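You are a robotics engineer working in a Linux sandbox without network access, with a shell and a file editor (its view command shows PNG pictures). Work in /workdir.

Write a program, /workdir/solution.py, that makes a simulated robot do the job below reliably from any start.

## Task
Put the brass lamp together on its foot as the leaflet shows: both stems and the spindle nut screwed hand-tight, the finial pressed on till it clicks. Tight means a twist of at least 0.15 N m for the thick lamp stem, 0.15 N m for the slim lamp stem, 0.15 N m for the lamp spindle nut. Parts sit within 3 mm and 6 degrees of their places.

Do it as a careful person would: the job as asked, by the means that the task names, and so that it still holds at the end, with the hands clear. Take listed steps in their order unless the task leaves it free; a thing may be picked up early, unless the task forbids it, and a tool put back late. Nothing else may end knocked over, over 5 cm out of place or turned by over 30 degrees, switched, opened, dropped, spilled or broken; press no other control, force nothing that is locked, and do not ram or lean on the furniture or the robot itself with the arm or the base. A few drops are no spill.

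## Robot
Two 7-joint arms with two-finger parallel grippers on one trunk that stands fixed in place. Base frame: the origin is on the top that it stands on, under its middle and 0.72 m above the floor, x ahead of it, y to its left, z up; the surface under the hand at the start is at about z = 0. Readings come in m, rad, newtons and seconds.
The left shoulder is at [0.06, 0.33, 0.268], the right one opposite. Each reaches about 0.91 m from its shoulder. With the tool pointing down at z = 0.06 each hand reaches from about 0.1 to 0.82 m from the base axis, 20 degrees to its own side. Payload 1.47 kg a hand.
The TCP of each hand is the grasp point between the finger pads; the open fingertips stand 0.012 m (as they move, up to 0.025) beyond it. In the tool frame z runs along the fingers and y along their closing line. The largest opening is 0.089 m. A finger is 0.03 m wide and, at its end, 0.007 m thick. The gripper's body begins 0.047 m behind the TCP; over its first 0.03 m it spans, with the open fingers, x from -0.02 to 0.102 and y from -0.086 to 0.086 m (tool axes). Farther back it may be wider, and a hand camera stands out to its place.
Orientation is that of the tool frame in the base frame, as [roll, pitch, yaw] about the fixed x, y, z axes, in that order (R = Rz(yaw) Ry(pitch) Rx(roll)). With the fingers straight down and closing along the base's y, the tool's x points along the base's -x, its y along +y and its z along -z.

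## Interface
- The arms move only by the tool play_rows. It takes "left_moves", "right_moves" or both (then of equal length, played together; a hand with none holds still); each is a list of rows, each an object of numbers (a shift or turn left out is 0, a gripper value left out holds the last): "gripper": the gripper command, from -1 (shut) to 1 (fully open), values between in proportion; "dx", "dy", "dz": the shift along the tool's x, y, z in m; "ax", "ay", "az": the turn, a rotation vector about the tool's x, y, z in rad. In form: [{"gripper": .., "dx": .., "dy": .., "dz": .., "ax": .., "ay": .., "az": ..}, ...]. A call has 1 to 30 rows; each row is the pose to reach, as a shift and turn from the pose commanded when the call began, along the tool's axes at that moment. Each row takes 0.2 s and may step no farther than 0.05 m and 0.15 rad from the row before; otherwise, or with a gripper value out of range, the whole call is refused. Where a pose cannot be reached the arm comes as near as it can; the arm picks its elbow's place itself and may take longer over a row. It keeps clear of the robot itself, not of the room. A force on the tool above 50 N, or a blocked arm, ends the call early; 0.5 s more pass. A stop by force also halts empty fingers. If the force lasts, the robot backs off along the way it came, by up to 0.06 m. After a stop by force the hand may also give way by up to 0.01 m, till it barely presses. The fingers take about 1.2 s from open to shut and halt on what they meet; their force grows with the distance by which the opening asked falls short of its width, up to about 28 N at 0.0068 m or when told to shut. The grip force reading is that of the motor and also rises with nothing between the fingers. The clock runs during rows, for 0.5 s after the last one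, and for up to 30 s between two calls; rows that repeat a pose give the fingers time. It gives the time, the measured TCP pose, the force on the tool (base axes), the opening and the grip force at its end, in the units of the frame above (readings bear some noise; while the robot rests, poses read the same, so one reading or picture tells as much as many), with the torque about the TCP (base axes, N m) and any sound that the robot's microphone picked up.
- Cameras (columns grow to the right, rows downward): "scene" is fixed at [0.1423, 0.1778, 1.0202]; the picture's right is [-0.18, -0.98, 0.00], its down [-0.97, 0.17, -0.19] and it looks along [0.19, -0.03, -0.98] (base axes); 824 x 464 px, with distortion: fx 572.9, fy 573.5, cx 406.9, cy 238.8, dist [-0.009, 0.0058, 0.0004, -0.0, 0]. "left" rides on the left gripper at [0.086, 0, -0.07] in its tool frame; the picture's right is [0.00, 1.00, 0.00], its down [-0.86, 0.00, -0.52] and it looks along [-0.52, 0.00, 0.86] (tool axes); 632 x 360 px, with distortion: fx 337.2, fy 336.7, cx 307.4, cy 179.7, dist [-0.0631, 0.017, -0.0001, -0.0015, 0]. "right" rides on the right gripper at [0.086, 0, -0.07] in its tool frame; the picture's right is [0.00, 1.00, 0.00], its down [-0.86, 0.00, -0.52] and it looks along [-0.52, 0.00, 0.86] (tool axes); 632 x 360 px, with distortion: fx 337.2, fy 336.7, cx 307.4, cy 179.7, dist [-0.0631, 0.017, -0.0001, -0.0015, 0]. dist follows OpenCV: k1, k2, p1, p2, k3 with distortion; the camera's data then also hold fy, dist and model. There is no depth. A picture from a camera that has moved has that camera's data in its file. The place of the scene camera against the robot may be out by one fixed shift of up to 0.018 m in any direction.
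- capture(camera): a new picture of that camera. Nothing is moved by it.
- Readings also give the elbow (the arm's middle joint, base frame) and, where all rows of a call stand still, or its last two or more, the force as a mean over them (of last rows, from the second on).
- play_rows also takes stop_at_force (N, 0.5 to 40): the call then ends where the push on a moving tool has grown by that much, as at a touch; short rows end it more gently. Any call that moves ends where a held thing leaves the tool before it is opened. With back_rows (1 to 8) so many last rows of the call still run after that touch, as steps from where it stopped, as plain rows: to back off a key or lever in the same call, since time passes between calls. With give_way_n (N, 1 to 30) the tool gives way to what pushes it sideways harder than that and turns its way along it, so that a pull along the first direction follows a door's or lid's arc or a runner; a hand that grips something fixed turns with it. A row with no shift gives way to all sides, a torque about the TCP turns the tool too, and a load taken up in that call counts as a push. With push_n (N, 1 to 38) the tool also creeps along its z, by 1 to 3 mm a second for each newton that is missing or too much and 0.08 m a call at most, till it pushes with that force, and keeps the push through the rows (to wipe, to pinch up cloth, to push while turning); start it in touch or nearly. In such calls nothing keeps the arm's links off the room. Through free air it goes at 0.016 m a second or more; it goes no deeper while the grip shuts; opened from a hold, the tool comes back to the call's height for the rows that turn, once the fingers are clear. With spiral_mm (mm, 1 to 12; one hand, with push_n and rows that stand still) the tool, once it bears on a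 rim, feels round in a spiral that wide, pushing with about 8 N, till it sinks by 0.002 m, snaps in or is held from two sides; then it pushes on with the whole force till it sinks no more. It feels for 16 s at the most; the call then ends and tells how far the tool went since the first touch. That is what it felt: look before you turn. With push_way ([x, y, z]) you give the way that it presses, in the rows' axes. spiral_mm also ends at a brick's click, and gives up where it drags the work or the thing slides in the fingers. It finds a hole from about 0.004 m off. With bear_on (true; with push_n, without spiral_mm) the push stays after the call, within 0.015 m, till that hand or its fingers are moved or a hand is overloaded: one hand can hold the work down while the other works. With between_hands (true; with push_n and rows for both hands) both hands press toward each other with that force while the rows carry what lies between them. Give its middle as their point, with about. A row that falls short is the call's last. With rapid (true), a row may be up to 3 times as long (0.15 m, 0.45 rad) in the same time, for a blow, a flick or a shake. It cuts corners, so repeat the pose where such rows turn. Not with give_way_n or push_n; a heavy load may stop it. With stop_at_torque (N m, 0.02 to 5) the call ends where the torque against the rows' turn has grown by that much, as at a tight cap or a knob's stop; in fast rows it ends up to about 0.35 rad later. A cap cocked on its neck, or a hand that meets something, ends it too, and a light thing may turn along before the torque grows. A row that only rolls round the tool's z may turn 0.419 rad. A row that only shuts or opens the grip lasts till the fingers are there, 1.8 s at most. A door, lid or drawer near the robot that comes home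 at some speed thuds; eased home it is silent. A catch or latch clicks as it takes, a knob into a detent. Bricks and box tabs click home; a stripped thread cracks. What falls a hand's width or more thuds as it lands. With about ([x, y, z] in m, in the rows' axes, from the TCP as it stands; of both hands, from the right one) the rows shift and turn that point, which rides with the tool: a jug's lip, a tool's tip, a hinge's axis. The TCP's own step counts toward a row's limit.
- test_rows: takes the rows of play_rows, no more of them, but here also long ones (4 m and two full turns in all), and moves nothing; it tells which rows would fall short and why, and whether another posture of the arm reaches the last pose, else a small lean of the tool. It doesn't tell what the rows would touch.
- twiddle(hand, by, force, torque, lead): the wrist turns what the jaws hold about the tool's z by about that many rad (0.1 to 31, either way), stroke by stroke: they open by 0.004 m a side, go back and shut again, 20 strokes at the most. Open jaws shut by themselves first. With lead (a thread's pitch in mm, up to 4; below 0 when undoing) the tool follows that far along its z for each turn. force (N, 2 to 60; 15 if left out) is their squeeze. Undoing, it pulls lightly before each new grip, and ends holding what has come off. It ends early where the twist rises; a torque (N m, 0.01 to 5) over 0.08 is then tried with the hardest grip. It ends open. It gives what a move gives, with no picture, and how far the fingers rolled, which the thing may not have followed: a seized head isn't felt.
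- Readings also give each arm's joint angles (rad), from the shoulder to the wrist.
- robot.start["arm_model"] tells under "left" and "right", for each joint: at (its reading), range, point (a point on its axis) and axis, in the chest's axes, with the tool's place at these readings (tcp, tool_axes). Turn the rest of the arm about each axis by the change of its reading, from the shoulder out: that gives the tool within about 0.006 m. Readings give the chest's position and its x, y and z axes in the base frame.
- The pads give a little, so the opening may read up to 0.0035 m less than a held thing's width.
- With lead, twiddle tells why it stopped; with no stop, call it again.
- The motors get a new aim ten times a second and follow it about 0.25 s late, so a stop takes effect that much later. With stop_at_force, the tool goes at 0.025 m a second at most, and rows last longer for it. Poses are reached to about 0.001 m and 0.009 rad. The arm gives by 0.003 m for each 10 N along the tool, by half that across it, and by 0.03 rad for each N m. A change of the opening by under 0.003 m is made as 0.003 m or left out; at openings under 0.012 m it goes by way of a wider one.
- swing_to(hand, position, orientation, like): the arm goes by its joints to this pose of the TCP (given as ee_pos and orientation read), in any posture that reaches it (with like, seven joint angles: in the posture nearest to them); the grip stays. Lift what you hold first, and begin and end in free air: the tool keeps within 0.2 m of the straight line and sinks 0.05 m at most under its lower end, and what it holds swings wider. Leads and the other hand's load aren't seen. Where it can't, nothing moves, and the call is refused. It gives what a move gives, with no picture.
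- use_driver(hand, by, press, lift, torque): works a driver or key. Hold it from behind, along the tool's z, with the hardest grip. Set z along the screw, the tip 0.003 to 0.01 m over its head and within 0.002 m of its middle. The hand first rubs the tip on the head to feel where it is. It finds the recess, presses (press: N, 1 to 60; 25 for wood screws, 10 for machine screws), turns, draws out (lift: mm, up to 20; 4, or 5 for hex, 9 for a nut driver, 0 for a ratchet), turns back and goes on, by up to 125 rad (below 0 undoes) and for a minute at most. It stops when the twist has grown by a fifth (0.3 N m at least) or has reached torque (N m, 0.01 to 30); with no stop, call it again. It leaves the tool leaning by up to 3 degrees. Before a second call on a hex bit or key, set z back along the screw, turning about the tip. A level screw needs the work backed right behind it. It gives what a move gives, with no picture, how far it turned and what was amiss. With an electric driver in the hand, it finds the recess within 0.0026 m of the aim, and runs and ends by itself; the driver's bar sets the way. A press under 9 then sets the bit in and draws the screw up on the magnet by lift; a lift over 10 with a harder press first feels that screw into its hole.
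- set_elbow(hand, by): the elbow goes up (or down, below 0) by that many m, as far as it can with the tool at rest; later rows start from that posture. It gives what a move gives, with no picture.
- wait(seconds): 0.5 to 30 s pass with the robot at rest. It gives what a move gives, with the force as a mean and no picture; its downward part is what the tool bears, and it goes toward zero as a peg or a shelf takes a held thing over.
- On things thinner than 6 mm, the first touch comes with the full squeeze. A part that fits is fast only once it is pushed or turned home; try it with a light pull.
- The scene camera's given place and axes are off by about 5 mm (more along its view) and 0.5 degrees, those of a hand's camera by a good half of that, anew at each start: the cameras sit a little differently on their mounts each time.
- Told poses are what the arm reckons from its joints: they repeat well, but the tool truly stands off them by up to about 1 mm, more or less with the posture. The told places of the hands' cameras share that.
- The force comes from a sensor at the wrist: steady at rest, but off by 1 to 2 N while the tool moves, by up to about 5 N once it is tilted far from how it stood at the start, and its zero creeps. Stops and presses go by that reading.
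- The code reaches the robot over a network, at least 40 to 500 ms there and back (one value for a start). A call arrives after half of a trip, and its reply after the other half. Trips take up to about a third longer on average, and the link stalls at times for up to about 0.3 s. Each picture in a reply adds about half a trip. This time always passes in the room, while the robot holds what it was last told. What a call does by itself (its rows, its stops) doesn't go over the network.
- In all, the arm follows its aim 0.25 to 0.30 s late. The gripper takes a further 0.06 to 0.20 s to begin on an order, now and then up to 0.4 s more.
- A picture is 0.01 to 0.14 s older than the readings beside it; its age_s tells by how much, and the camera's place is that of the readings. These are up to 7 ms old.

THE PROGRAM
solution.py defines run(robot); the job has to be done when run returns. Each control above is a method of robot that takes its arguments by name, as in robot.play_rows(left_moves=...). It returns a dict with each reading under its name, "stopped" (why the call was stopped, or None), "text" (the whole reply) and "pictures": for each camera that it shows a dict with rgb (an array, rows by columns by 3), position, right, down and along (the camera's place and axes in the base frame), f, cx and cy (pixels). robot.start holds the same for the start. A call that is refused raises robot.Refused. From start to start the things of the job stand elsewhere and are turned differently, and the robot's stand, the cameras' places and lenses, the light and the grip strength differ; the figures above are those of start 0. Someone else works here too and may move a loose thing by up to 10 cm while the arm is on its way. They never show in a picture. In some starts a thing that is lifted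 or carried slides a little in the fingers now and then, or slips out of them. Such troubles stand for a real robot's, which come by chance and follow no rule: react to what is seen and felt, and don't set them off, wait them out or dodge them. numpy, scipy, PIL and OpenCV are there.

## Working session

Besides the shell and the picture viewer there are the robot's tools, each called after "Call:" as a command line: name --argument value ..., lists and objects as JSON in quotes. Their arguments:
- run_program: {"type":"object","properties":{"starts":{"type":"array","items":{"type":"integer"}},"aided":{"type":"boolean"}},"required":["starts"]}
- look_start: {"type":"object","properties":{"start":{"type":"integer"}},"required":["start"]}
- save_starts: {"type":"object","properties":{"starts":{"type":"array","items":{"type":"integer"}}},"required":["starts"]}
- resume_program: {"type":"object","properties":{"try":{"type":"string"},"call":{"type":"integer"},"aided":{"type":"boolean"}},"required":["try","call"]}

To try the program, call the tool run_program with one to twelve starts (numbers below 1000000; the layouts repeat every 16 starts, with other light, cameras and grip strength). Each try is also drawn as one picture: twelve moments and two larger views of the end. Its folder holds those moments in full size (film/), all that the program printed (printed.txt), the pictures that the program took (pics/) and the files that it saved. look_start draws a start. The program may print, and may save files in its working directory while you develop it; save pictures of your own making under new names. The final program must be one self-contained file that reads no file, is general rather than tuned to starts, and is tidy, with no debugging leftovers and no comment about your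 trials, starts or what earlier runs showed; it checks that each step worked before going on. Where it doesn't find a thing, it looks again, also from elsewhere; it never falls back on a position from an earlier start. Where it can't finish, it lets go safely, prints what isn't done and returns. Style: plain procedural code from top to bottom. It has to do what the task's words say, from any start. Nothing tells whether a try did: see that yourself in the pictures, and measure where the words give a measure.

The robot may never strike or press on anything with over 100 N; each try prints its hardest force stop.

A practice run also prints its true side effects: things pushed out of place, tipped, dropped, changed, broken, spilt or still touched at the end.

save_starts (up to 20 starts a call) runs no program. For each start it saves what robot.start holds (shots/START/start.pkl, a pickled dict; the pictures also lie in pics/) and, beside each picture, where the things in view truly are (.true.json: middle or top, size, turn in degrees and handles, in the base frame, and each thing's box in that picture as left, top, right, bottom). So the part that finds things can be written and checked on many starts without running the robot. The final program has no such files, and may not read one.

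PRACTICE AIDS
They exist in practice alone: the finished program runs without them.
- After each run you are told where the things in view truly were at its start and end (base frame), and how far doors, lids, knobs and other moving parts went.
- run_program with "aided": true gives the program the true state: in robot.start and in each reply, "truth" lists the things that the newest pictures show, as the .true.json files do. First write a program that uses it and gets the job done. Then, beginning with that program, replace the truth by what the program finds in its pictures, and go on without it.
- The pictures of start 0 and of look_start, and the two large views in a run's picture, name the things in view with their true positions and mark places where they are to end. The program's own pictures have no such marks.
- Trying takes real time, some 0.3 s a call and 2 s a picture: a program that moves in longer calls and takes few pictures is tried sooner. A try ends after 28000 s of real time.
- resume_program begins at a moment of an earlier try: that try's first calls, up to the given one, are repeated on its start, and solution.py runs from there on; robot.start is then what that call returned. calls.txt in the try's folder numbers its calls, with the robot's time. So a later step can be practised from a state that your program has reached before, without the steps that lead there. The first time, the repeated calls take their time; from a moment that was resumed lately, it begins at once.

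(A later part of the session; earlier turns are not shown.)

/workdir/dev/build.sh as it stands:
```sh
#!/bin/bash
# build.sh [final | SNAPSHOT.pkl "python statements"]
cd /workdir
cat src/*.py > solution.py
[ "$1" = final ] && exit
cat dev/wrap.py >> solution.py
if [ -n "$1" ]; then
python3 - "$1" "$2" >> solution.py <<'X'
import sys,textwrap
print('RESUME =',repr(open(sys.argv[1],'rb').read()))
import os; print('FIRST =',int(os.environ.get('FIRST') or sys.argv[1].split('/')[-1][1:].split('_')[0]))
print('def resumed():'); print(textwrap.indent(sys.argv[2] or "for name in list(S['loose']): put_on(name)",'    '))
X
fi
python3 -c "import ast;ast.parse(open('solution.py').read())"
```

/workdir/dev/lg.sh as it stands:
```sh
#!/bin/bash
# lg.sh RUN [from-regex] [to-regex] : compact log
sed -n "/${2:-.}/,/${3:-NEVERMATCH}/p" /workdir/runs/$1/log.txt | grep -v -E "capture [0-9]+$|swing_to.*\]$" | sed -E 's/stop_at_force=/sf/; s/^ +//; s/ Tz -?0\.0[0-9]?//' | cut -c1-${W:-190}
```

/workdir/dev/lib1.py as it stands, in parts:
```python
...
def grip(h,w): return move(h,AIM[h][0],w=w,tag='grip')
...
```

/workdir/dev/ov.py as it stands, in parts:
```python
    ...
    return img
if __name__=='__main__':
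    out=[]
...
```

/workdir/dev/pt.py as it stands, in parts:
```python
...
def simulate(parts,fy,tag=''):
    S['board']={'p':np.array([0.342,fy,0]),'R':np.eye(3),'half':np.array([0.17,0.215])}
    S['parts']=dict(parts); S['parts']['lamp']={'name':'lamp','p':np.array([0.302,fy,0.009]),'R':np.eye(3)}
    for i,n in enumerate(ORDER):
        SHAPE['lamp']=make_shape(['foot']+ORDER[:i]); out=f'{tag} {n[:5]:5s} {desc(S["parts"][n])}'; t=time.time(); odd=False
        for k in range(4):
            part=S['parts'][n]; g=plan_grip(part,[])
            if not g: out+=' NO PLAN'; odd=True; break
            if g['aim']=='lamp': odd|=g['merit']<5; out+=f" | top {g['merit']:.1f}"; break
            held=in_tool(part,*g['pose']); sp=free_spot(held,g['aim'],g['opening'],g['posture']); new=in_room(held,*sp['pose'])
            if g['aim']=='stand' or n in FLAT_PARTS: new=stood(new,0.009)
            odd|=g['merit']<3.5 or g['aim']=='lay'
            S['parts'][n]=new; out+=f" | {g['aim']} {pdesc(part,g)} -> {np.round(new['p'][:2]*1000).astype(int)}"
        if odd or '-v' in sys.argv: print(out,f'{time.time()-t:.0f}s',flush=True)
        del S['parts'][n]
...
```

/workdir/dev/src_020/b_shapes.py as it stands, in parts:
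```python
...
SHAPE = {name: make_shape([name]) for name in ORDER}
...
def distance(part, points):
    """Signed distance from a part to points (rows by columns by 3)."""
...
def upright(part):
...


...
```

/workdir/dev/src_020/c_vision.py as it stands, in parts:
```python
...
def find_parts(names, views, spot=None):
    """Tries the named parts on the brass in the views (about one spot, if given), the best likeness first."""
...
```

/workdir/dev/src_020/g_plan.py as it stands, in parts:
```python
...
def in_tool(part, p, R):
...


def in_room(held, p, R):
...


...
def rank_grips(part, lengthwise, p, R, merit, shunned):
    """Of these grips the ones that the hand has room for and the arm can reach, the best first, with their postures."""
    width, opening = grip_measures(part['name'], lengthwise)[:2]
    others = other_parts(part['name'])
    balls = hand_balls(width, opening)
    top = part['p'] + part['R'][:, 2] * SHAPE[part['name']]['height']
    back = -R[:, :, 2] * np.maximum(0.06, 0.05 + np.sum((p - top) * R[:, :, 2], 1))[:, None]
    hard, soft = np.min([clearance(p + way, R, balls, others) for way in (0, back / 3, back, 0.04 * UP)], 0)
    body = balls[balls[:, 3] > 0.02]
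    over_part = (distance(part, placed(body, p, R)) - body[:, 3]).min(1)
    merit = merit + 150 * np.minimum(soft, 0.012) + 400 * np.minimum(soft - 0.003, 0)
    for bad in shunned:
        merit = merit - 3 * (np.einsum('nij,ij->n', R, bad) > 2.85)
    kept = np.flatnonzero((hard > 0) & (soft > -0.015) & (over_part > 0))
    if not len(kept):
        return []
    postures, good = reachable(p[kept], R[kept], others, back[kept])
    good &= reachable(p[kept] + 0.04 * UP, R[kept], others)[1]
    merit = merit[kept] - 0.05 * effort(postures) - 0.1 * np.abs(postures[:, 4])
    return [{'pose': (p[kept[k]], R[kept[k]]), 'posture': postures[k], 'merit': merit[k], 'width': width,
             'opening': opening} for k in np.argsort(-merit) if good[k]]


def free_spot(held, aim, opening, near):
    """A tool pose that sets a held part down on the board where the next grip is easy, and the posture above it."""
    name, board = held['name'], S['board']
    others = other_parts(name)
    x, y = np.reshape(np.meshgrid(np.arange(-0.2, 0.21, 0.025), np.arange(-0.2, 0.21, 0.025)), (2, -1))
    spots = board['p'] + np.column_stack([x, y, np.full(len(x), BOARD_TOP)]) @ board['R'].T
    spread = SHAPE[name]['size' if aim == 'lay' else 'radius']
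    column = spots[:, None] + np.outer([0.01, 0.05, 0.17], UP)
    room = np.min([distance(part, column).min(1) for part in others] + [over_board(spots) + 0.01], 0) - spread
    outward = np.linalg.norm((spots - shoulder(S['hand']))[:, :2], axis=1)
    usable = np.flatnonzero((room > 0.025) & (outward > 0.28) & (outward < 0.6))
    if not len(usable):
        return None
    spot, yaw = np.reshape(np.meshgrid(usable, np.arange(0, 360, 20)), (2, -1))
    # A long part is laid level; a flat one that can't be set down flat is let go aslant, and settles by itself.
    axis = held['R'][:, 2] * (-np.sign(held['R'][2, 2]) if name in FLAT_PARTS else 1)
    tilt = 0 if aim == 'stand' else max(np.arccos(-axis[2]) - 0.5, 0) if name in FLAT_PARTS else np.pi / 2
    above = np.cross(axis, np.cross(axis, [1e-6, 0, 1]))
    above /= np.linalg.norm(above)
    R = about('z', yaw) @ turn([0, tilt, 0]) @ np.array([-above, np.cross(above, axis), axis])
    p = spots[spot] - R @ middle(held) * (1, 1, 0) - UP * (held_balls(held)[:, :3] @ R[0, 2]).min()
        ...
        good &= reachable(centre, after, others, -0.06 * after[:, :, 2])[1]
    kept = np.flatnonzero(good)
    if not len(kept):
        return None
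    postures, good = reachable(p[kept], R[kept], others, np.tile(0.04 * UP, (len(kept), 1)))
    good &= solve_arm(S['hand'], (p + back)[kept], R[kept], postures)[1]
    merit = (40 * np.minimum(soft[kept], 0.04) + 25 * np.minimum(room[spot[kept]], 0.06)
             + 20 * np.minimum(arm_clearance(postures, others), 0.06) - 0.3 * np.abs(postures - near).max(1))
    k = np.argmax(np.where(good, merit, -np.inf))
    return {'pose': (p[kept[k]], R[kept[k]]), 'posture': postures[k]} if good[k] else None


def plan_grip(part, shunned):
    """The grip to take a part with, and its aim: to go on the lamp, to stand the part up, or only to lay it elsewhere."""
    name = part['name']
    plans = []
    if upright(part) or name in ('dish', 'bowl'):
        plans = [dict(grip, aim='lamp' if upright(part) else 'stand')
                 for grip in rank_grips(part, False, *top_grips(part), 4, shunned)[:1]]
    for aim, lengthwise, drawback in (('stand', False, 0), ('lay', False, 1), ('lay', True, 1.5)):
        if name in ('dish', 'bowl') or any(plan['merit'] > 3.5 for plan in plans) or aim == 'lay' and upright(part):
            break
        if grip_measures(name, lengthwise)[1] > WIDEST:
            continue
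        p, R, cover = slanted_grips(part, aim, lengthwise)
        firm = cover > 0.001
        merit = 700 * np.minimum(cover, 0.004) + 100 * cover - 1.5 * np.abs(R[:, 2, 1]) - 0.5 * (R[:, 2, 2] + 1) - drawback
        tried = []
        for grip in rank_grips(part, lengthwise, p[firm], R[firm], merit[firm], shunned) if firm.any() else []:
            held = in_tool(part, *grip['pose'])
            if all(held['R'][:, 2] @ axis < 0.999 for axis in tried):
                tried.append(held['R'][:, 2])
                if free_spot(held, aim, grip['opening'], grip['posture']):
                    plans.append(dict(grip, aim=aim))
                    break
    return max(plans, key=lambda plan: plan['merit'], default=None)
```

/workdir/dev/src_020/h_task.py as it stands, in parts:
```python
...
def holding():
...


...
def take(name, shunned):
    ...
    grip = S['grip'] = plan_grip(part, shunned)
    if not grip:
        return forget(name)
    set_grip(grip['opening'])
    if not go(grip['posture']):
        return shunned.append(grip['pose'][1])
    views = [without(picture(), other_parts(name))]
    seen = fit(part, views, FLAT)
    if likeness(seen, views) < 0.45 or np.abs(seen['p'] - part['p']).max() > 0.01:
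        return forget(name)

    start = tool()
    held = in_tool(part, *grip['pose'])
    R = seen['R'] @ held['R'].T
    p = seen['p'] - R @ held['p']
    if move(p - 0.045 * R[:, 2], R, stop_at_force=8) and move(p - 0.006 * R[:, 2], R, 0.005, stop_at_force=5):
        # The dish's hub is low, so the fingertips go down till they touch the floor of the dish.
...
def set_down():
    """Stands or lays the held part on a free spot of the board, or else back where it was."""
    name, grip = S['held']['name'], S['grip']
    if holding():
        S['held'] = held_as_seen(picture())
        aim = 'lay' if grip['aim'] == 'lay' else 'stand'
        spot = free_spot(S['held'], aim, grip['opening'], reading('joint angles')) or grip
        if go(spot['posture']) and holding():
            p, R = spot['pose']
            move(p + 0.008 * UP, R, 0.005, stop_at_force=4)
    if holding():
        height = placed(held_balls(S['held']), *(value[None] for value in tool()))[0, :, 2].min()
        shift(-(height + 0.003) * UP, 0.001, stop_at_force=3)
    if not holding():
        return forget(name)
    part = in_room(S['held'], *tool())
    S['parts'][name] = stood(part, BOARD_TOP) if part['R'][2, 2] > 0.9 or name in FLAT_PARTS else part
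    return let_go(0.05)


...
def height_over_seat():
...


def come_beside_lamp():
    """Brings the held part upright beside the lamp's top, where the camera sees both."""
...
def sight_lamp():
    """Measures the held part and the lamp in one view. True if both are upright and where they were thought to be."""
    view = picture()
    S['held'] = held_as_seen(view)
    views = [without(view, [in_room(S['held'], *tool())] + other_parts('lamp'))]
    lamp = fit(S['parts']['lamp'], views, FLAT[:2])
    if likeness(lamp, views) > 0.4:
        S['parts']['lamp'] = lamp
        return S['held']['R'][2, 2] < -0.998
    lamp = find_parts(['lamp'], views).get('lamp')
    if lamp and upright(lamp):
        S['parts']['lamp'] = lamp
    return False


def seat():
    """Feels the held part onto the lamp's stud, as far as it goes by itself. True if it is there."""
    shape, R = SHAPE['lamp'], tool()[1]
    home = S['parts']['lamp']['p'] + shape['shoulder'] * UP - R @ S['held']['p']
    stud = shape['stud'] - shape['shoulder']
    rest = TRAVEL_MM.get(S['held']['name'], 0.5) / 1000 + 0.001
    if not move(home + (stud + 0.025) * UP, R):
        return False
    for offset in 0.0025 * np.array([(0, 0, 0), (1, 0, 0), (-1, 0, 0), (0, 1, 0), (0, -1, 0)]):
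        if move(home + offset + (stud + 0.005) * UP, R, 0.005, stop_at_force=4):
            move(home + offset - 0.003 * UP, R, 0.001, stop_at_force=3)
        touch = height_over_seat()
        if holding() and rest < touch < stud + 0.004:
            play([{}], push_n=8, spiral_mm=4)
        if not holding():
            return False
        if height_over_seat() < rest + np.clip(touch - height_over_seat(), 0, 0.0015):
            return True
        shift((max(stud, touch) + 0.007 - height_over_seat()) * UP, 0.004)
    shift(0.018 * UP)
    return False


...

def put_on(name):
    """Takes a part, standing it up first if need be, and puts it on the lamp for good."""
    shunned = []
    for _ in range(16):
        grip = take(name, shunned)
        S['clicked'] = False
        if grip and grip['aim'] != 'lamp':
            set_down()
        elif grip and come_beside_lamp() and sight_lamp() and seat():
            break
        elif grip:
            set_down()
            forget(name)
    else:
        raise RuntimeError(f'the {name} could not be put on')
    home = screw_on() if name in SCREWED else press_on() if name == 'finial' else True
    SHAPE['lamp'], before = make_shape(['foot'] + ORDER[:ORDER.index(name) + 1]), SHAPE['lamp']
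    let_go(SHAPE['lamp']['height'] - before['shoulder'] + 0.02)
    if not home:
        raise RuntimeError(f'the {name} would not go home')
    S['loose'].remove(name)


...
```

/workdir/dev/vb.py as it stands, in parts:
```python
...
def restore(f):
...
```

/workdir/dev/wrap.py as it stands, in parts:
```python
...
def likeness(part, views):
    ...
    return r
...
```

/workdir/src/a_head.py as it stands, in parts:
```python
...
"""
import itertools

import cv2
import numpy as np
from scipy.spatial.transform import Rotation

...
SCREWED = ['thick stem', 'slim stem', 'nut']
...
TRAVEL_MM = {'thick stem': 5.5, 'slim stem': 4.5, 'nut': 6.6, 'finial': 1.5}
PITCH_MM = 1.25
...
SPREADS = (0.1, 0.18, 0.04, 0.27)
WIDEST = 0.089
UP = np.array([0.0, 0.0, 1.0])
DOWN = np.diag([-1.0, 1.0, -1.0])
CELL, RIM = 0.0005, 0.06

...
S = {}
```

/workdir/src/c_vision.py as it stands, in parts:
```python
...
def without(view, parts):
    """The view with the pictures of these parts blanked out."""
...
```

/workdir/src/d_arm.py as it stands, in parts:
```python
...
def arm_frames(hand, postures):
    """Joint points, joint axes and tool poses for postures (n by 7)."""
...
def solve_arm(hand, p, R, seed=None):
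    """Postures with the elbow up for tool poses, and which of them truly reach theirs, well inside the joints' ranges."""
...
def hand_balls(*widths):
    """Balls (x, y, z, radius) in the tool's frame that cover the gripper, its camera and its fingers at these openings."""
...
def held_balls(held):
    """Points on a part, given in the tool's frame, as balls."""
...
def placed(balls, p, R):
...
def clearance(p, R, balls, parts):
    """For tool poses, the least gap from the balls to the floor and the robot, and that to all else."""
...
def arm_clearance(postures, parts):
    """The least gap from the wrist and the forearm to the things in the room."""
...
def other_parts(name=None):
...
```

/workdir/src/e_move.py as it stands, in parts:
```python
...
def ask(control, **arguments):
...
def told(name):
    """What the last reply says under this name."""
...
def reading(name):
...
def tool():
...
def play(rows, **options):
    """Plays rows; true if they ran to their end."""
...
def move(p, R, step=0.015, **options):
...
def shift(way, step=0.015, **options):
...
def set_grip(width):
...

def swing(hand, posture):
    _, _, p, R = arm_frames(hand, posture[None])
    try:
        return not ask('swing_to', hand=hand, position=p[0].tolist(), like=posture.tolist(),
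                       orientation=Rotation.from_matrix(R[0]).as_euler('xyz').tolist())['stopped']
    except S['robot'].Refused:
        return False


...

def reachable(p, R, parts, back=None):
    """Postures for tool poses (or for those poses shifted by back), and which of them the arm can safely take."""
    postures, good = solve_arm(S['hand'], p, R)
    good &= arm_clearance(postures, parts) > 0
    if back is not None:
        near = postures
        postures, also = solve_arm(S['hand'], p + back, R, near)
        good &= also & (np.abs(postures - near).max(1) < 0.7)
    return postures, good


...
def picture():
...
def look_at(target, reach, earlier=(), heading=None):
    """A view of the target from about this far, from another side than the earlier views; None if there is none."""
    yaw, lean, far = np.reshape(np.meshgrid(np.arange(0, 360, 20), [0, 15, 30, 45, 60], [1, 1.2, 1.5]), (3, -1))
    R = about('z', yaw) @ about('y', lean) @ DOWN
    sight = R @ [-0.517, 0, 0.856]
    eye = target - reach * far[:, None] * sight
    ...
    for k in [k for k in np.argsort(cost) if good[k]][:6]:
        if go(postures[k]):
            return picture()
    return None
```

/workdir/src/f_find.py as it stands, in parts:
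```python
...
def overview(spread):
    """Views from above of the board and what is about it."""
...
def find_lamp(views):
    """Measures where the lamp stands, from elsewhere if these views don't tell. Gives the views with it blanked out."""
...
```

```bash
cd /workdir; python3 - <<'X'
s=open('src/e_move.py').read()
a=s.index('def swing('); b=s.index('def reachable')
s=s[:a]+'''def ease(rest):
    """Gives way till the tool bears about what it did at rest."""
    for _ in range(4):
        force = reading('contact_force') - rest
        if np.linalg.norm(force) > 1.5:
            shift(force * GIVE, 0.003)


def swing(hand, posture):
    """Swings an arm to a posture. Gives 'there', 'stopped' or 'refused'."""
    _, _, p, R = arm_frames(hand, posture[None])
    try:
        reply = ask('swing_to', hand=hand, position=p[0].tolist(), like=posture.tolist(),
                    orientation=Rotation.from_matrix(R[0]).as_euler('xyz').tolist())
    except S['robot'].Refused:
        return 'refused'
    return 'stopped' if reply['stopped'] else 'there'


def is_clear(start, end, close_start, close_end):
    """Whether a swing keeps the arm, and what it holds, clear. It may begin or end close by a thing where told so."""
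    balls = hand_balls(reading('gripper_width'))
    if S['held']:
        balls = np.vstack([balls, held_balls(S['held'])])
    postures = np.linspace(start, end, 40)
    _, _, p, R = arm_frames(S['hand'], postures)
    gaps = np.min([*clearance(p, R, balls, other_parts()), arm_clearance(postures, other_parts())], 0)
    along = np.cumsum(np.linalg.norm(np.diff(p, axis=0, prepend=p[:1]), axis=1))
    limits = [(gaps, 0.018)]
    if 'lamp' in S['parts']:
        limits.append(((distance(S['parts']['lamp'], placed(balls, p, R)) - balls[:, 3]).min(1), 0.035))
    return all(np.all((gaps > wanted) | close_start & (gaps > gaps[0] - 0.002 + 0.1 * along)
                      | close_end & (gaps > gaps[-1] - 0.002 + 0.1 * (along[-1] - along))) for gaps, wanted in limits)


def go(goal):
    """Swings the arm to a posture by the quickest clear way, with stops higher up if need be. True if it got there."""
    hand = S['hand']
    ends = np.array([reading('joint angles'), goal])
    _, _, p, R = arm_frames(hand, ends)
    rises = np.repeat([0.05, 0.11, 0.18, 0.27], 2)[:, None] * UP
    raised = solve_arm(hand, np.tile(p, (4, 1)) + rises, np.tile(R, (4, 1, 1)), np.tile(ends, (4, 1)))[0]
    high = [[turned, -0.35, 0, 1.9, 0, 1.35, ends[:, 6].mean()] for turned in np.linspace(*ends[:, 0], 3)]
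    stops = np.vstack([ends, raised, high])
    here, refused = 0, []

    @functools.cache
    def is_open(start, end):
        return is_clear(stops[start], stops[end], start == 0, end == 1)

    while here != 1 and len(refused) < 6:
        between = [k for k in range(2, len(stops)) if k != here]
        routes = [[here, *via, 1] for count in range(4) for via in itertools.permutations(between, count)]
        routes.sort(key=lambda route: np.sum(1.5 + np.abs(np.diff(stops[route], axis=0)).max(1)))
        route = next((route for route in routes
                      if all(leg not in refused and is_open(*leg) for leg in zip(route, route[1:]))), None)
        outcome = swing(hand, stops[route[1]]) if route else 'stopped'
        if outcome == 'stopped':
            return False
        if outcome == 'refused':
            refused.append((here, route[1]))
        else:
            here = route[1]
    return here == 1


'''+s[b:]
s=s.replace("""        if go(postures[k]):
            return picture()
""","""        if go(postures[k]):
            return without(picture(), [in_room(S['held'], *tool())] if S['held'] else [])
""")
open('src/e_move.py','w').write(s)

s=open('src/a_head.py').read()
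s=s.replace("import itertools\n","import functools\nimport itertools\n")
s=s.replace("WIDEST = 0.089\n","WIDEST = 0.089\n# How far the arm gives for each newton, sideways and upward.\nGIVE = np.array([0.00013, 0.00013, 0.0004])\n")
open('src/a_head.py','w').write(s)

s=open('src/g_plan.py').read()
s=s.replace('''def free_spot(held, aim, opening, near):
    """A tool pose that sets a held part down on the board where the next grip is easy, and the posture above it."""''','''def free_spots(held, aim, opening, near):
    """A few tool poses that set a held part down on the board where the next grip is easy, and postures above them."""''')
s=s.replace("""    if not len(usable):
        return None""","""    if not len(usable):
        return []""").replace("""    if not len(kept):
        return None
    postures, good = reachable(p[kept], R[kept], others, np.tile""","""    if not len(kept):
        return []
    postures, good = reachable(p[kept], R[kept], others, np.tile""")
s=s.replace("""    k = np.argmax(np.where(good, merit, -np.inf))
    return {'pose': (p[kept[k]], R[kept[k]]), 'posture': postures[k]} if good[k] else None
""","""    return [{'pose': (p[kept[k]], R[kept[k]]), 'posture': postures[k]} for k in np.argsort(-merit) if good[k]][:20:5]
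""").replace("if free_spot(held","if free_spots(held")
open('src/g_plan.py','w').write(s)

s=open('src/h_task.py').read()
s=s.replace("likeness(seen, views) < 0.45 or","likeness(seen, views) < 0.35 or")
s=s.replace("""        spot = free_spot(S['held'], aim, grip['opening'], reading('joint angles')) or grip
        if go(spot['posture']) and holding():
            p, R = spot['pose']
            move(p + 0.008 * UP, R, 0.005, stop_at_force=4)
""","""        for spot in free_spots(S['held'], aim, grip['opening'], reading('joint angles')) + [grip]:
            if holding() and go(spot['posture']) and holding():
                p, R = spot['pose']
                move(p + 0.008 * UP, R, 0.005, stop_at_force=4)
                break
""")
s=s.replace("""    lamp = find_parts(['lamp'], views).get('lamp')
    if lamp and upright(lamp):
        S['parts']['lamp'] = lamp
    return False
""","""    find_lamp(overview(SPREADS[0]))
    return False
""")
a=s.index('def seat('); b=s.index('def put_on')
s=s[:a]+'''def is_fast(rest, height):
    """Lifts the held part in small steps up to this height over its seat. True if it holds fast on the way."""
    for _ in range(30):
        force = reading('contact_force') - rest
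        if force[2] < -4 or height_over_seat() > height or not holding():
            break
        shift(force * GIVE * (1, 1, force[2] > 0) + 0.002 * UP)
    return force[2] < -4 and holding()


def seat():
    """Feels the held part onto the lamp's stud, and starts its thread if it has one. True if it is there."""
    name, shape, R = S['held']['name'], SHAPE['lamp'], tool()[1]
    home = S['parts']['lamp']['p'] + shape['shoulder'] * UP - R @ S['held']['p']
    stud = shape['stud'] - shape['shoulder']
    low = TRAVEL_MM[name] / 1000 + 0.001 if name in SCREWED else 0.0045
    if not move(home + (stud + 0.025) * UP, R, stop_at_force=15):
        return False
    rest = reading('contact_force')
    for offset in 0.0025 * np.array([(0, 0, 0), (0, 0, 0), (1, 0, 0), (-1, 0, 0), (0, 1, 0), (0, -1, 0)]):
        touched = (not move(home + offset + (stud + 0.005) * UP, R, 0.005, stop_at_force=4)
                   or not move(home + offset - 0.008 * UP, R, 0.001, stop_at_force=3))
        if touched and holding() and low < height_over_seat() < stud + 0.005:
            play([{}], push_n=8, spiral_mm=4)
        if touched and holding() and name in SCREWED:
            play([{'az': 0.15 * k} for k in range(1, 7)], push_n=6)
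            low = 0
        down = touched and name not in SCREWED and height_over_seat() < low
        if down or is_fast(rest, stud + 0.005):
            ease(rest)
            return holding()
        if not holding():
            return False
    shift(0.02 * UP, stop_at_force=6)
    return False


def tighten():
    """Turns the part on in small steps till the wrist feels it hand-tight."""
    rest, twist = reading('wrist_torque')[2], 0
    set_grip(0)
    for step in range(25):
        play([{'az': 0.025}])
        twist = max(twist, reading('wrist_torque')[2] - rest)
        if twist > np.interp(step, [6, 20], [0.26, 0.18]):
            return True
        if step > 5 and twist < 0.07:
            break
    set_grip(S['grip']['opening'])
    return False


def screw_on():
    """Runs the started part down its thread. True if it got tight, and not before it was home."""
    rolled = 0
    for _ in range(10):
        ask('twiddle', hand=S['hand'], by=31, force=15, torque=0.05, lead=PITCH_MM)
        rolled += float(told('fingers rolled') or 0)
        stiff = 'rose' in told('stopped')
        if height_over_seat() < 0:
            shift(-height_over_seat() * UP)
        if stiff and tighten():
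            return rolled / (2 * np.pi) * PITCH_MM > TRAVEL_MM[S['held']['name']] - 2
    return False


def press_on():
    """Presses the finial home by its cone, on which the fingers can't slide down. True if it clicked."""
    for _ in range(3):
        if S['clicked']:
            break
        set_grip(S['grip']['opening'])
        shift((0.022 - height_over_seat()) * UP, 0.008)
        rest = reading('contact_force')
        set_grip(0)
        # Each step also gives way sideways, or the bending arm would tip the lamp.
        for _ in range(40):
            force = reading('contact_force') - rest
            if S['clicked'] or force[2] > 46 or height_over_seat() < 0.008:
                break
            shift(force * GIVE * (1, 1, 0) - 0.001 * UP)
        ease(rest)
    return S['clicked']


'''+s[b:]
open('src/h_task.py','w').write(s)
X
grep -n "find_parts\|free_spot(" src/* dev/wrap.py; W=200 dev/lg.sh 020_start127 '> press_on' 'withdraw' | awk 'NR<8 || NR>22' | head -24
```

```text
> press_on
451 t1262 1xgripper-0.1 [304.1 325.6 242.9] F -0.7 0.8 -0.1 w39.6/0.1 h-0.7
452 t1264 3xdz-23 [303.0 325.5 260.4] F -0.6 0.6 0.0 w39.6/0.0 h16.8
453 t1265 1xgripper-1 [304.0 325.7 263.1] F -1.3 0.2 4.5 w18.4/27.9 h19.5
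454 t1266 1xdz1 [304.0 325.7 263.1] F -1.4 0.1 4.6 w18.4/28.6 h19.5
455 t1267 1xdz1 [303.8 325.7 263.1] F -0.5 0.5 6.1 w18.4/27.9 h19.5
456 t1268 1xdz1 [303.7 325.7 263.1] F -0.7 0.6 7.8 w18.4/28.1 h19.5
< put_on None
like check_lamp 0.76 lamp mid [304.5 325.5 134.2] az 0 tilt 0.0 truth [304.0 325.0 34.0] tilt 0
> withdraw
```

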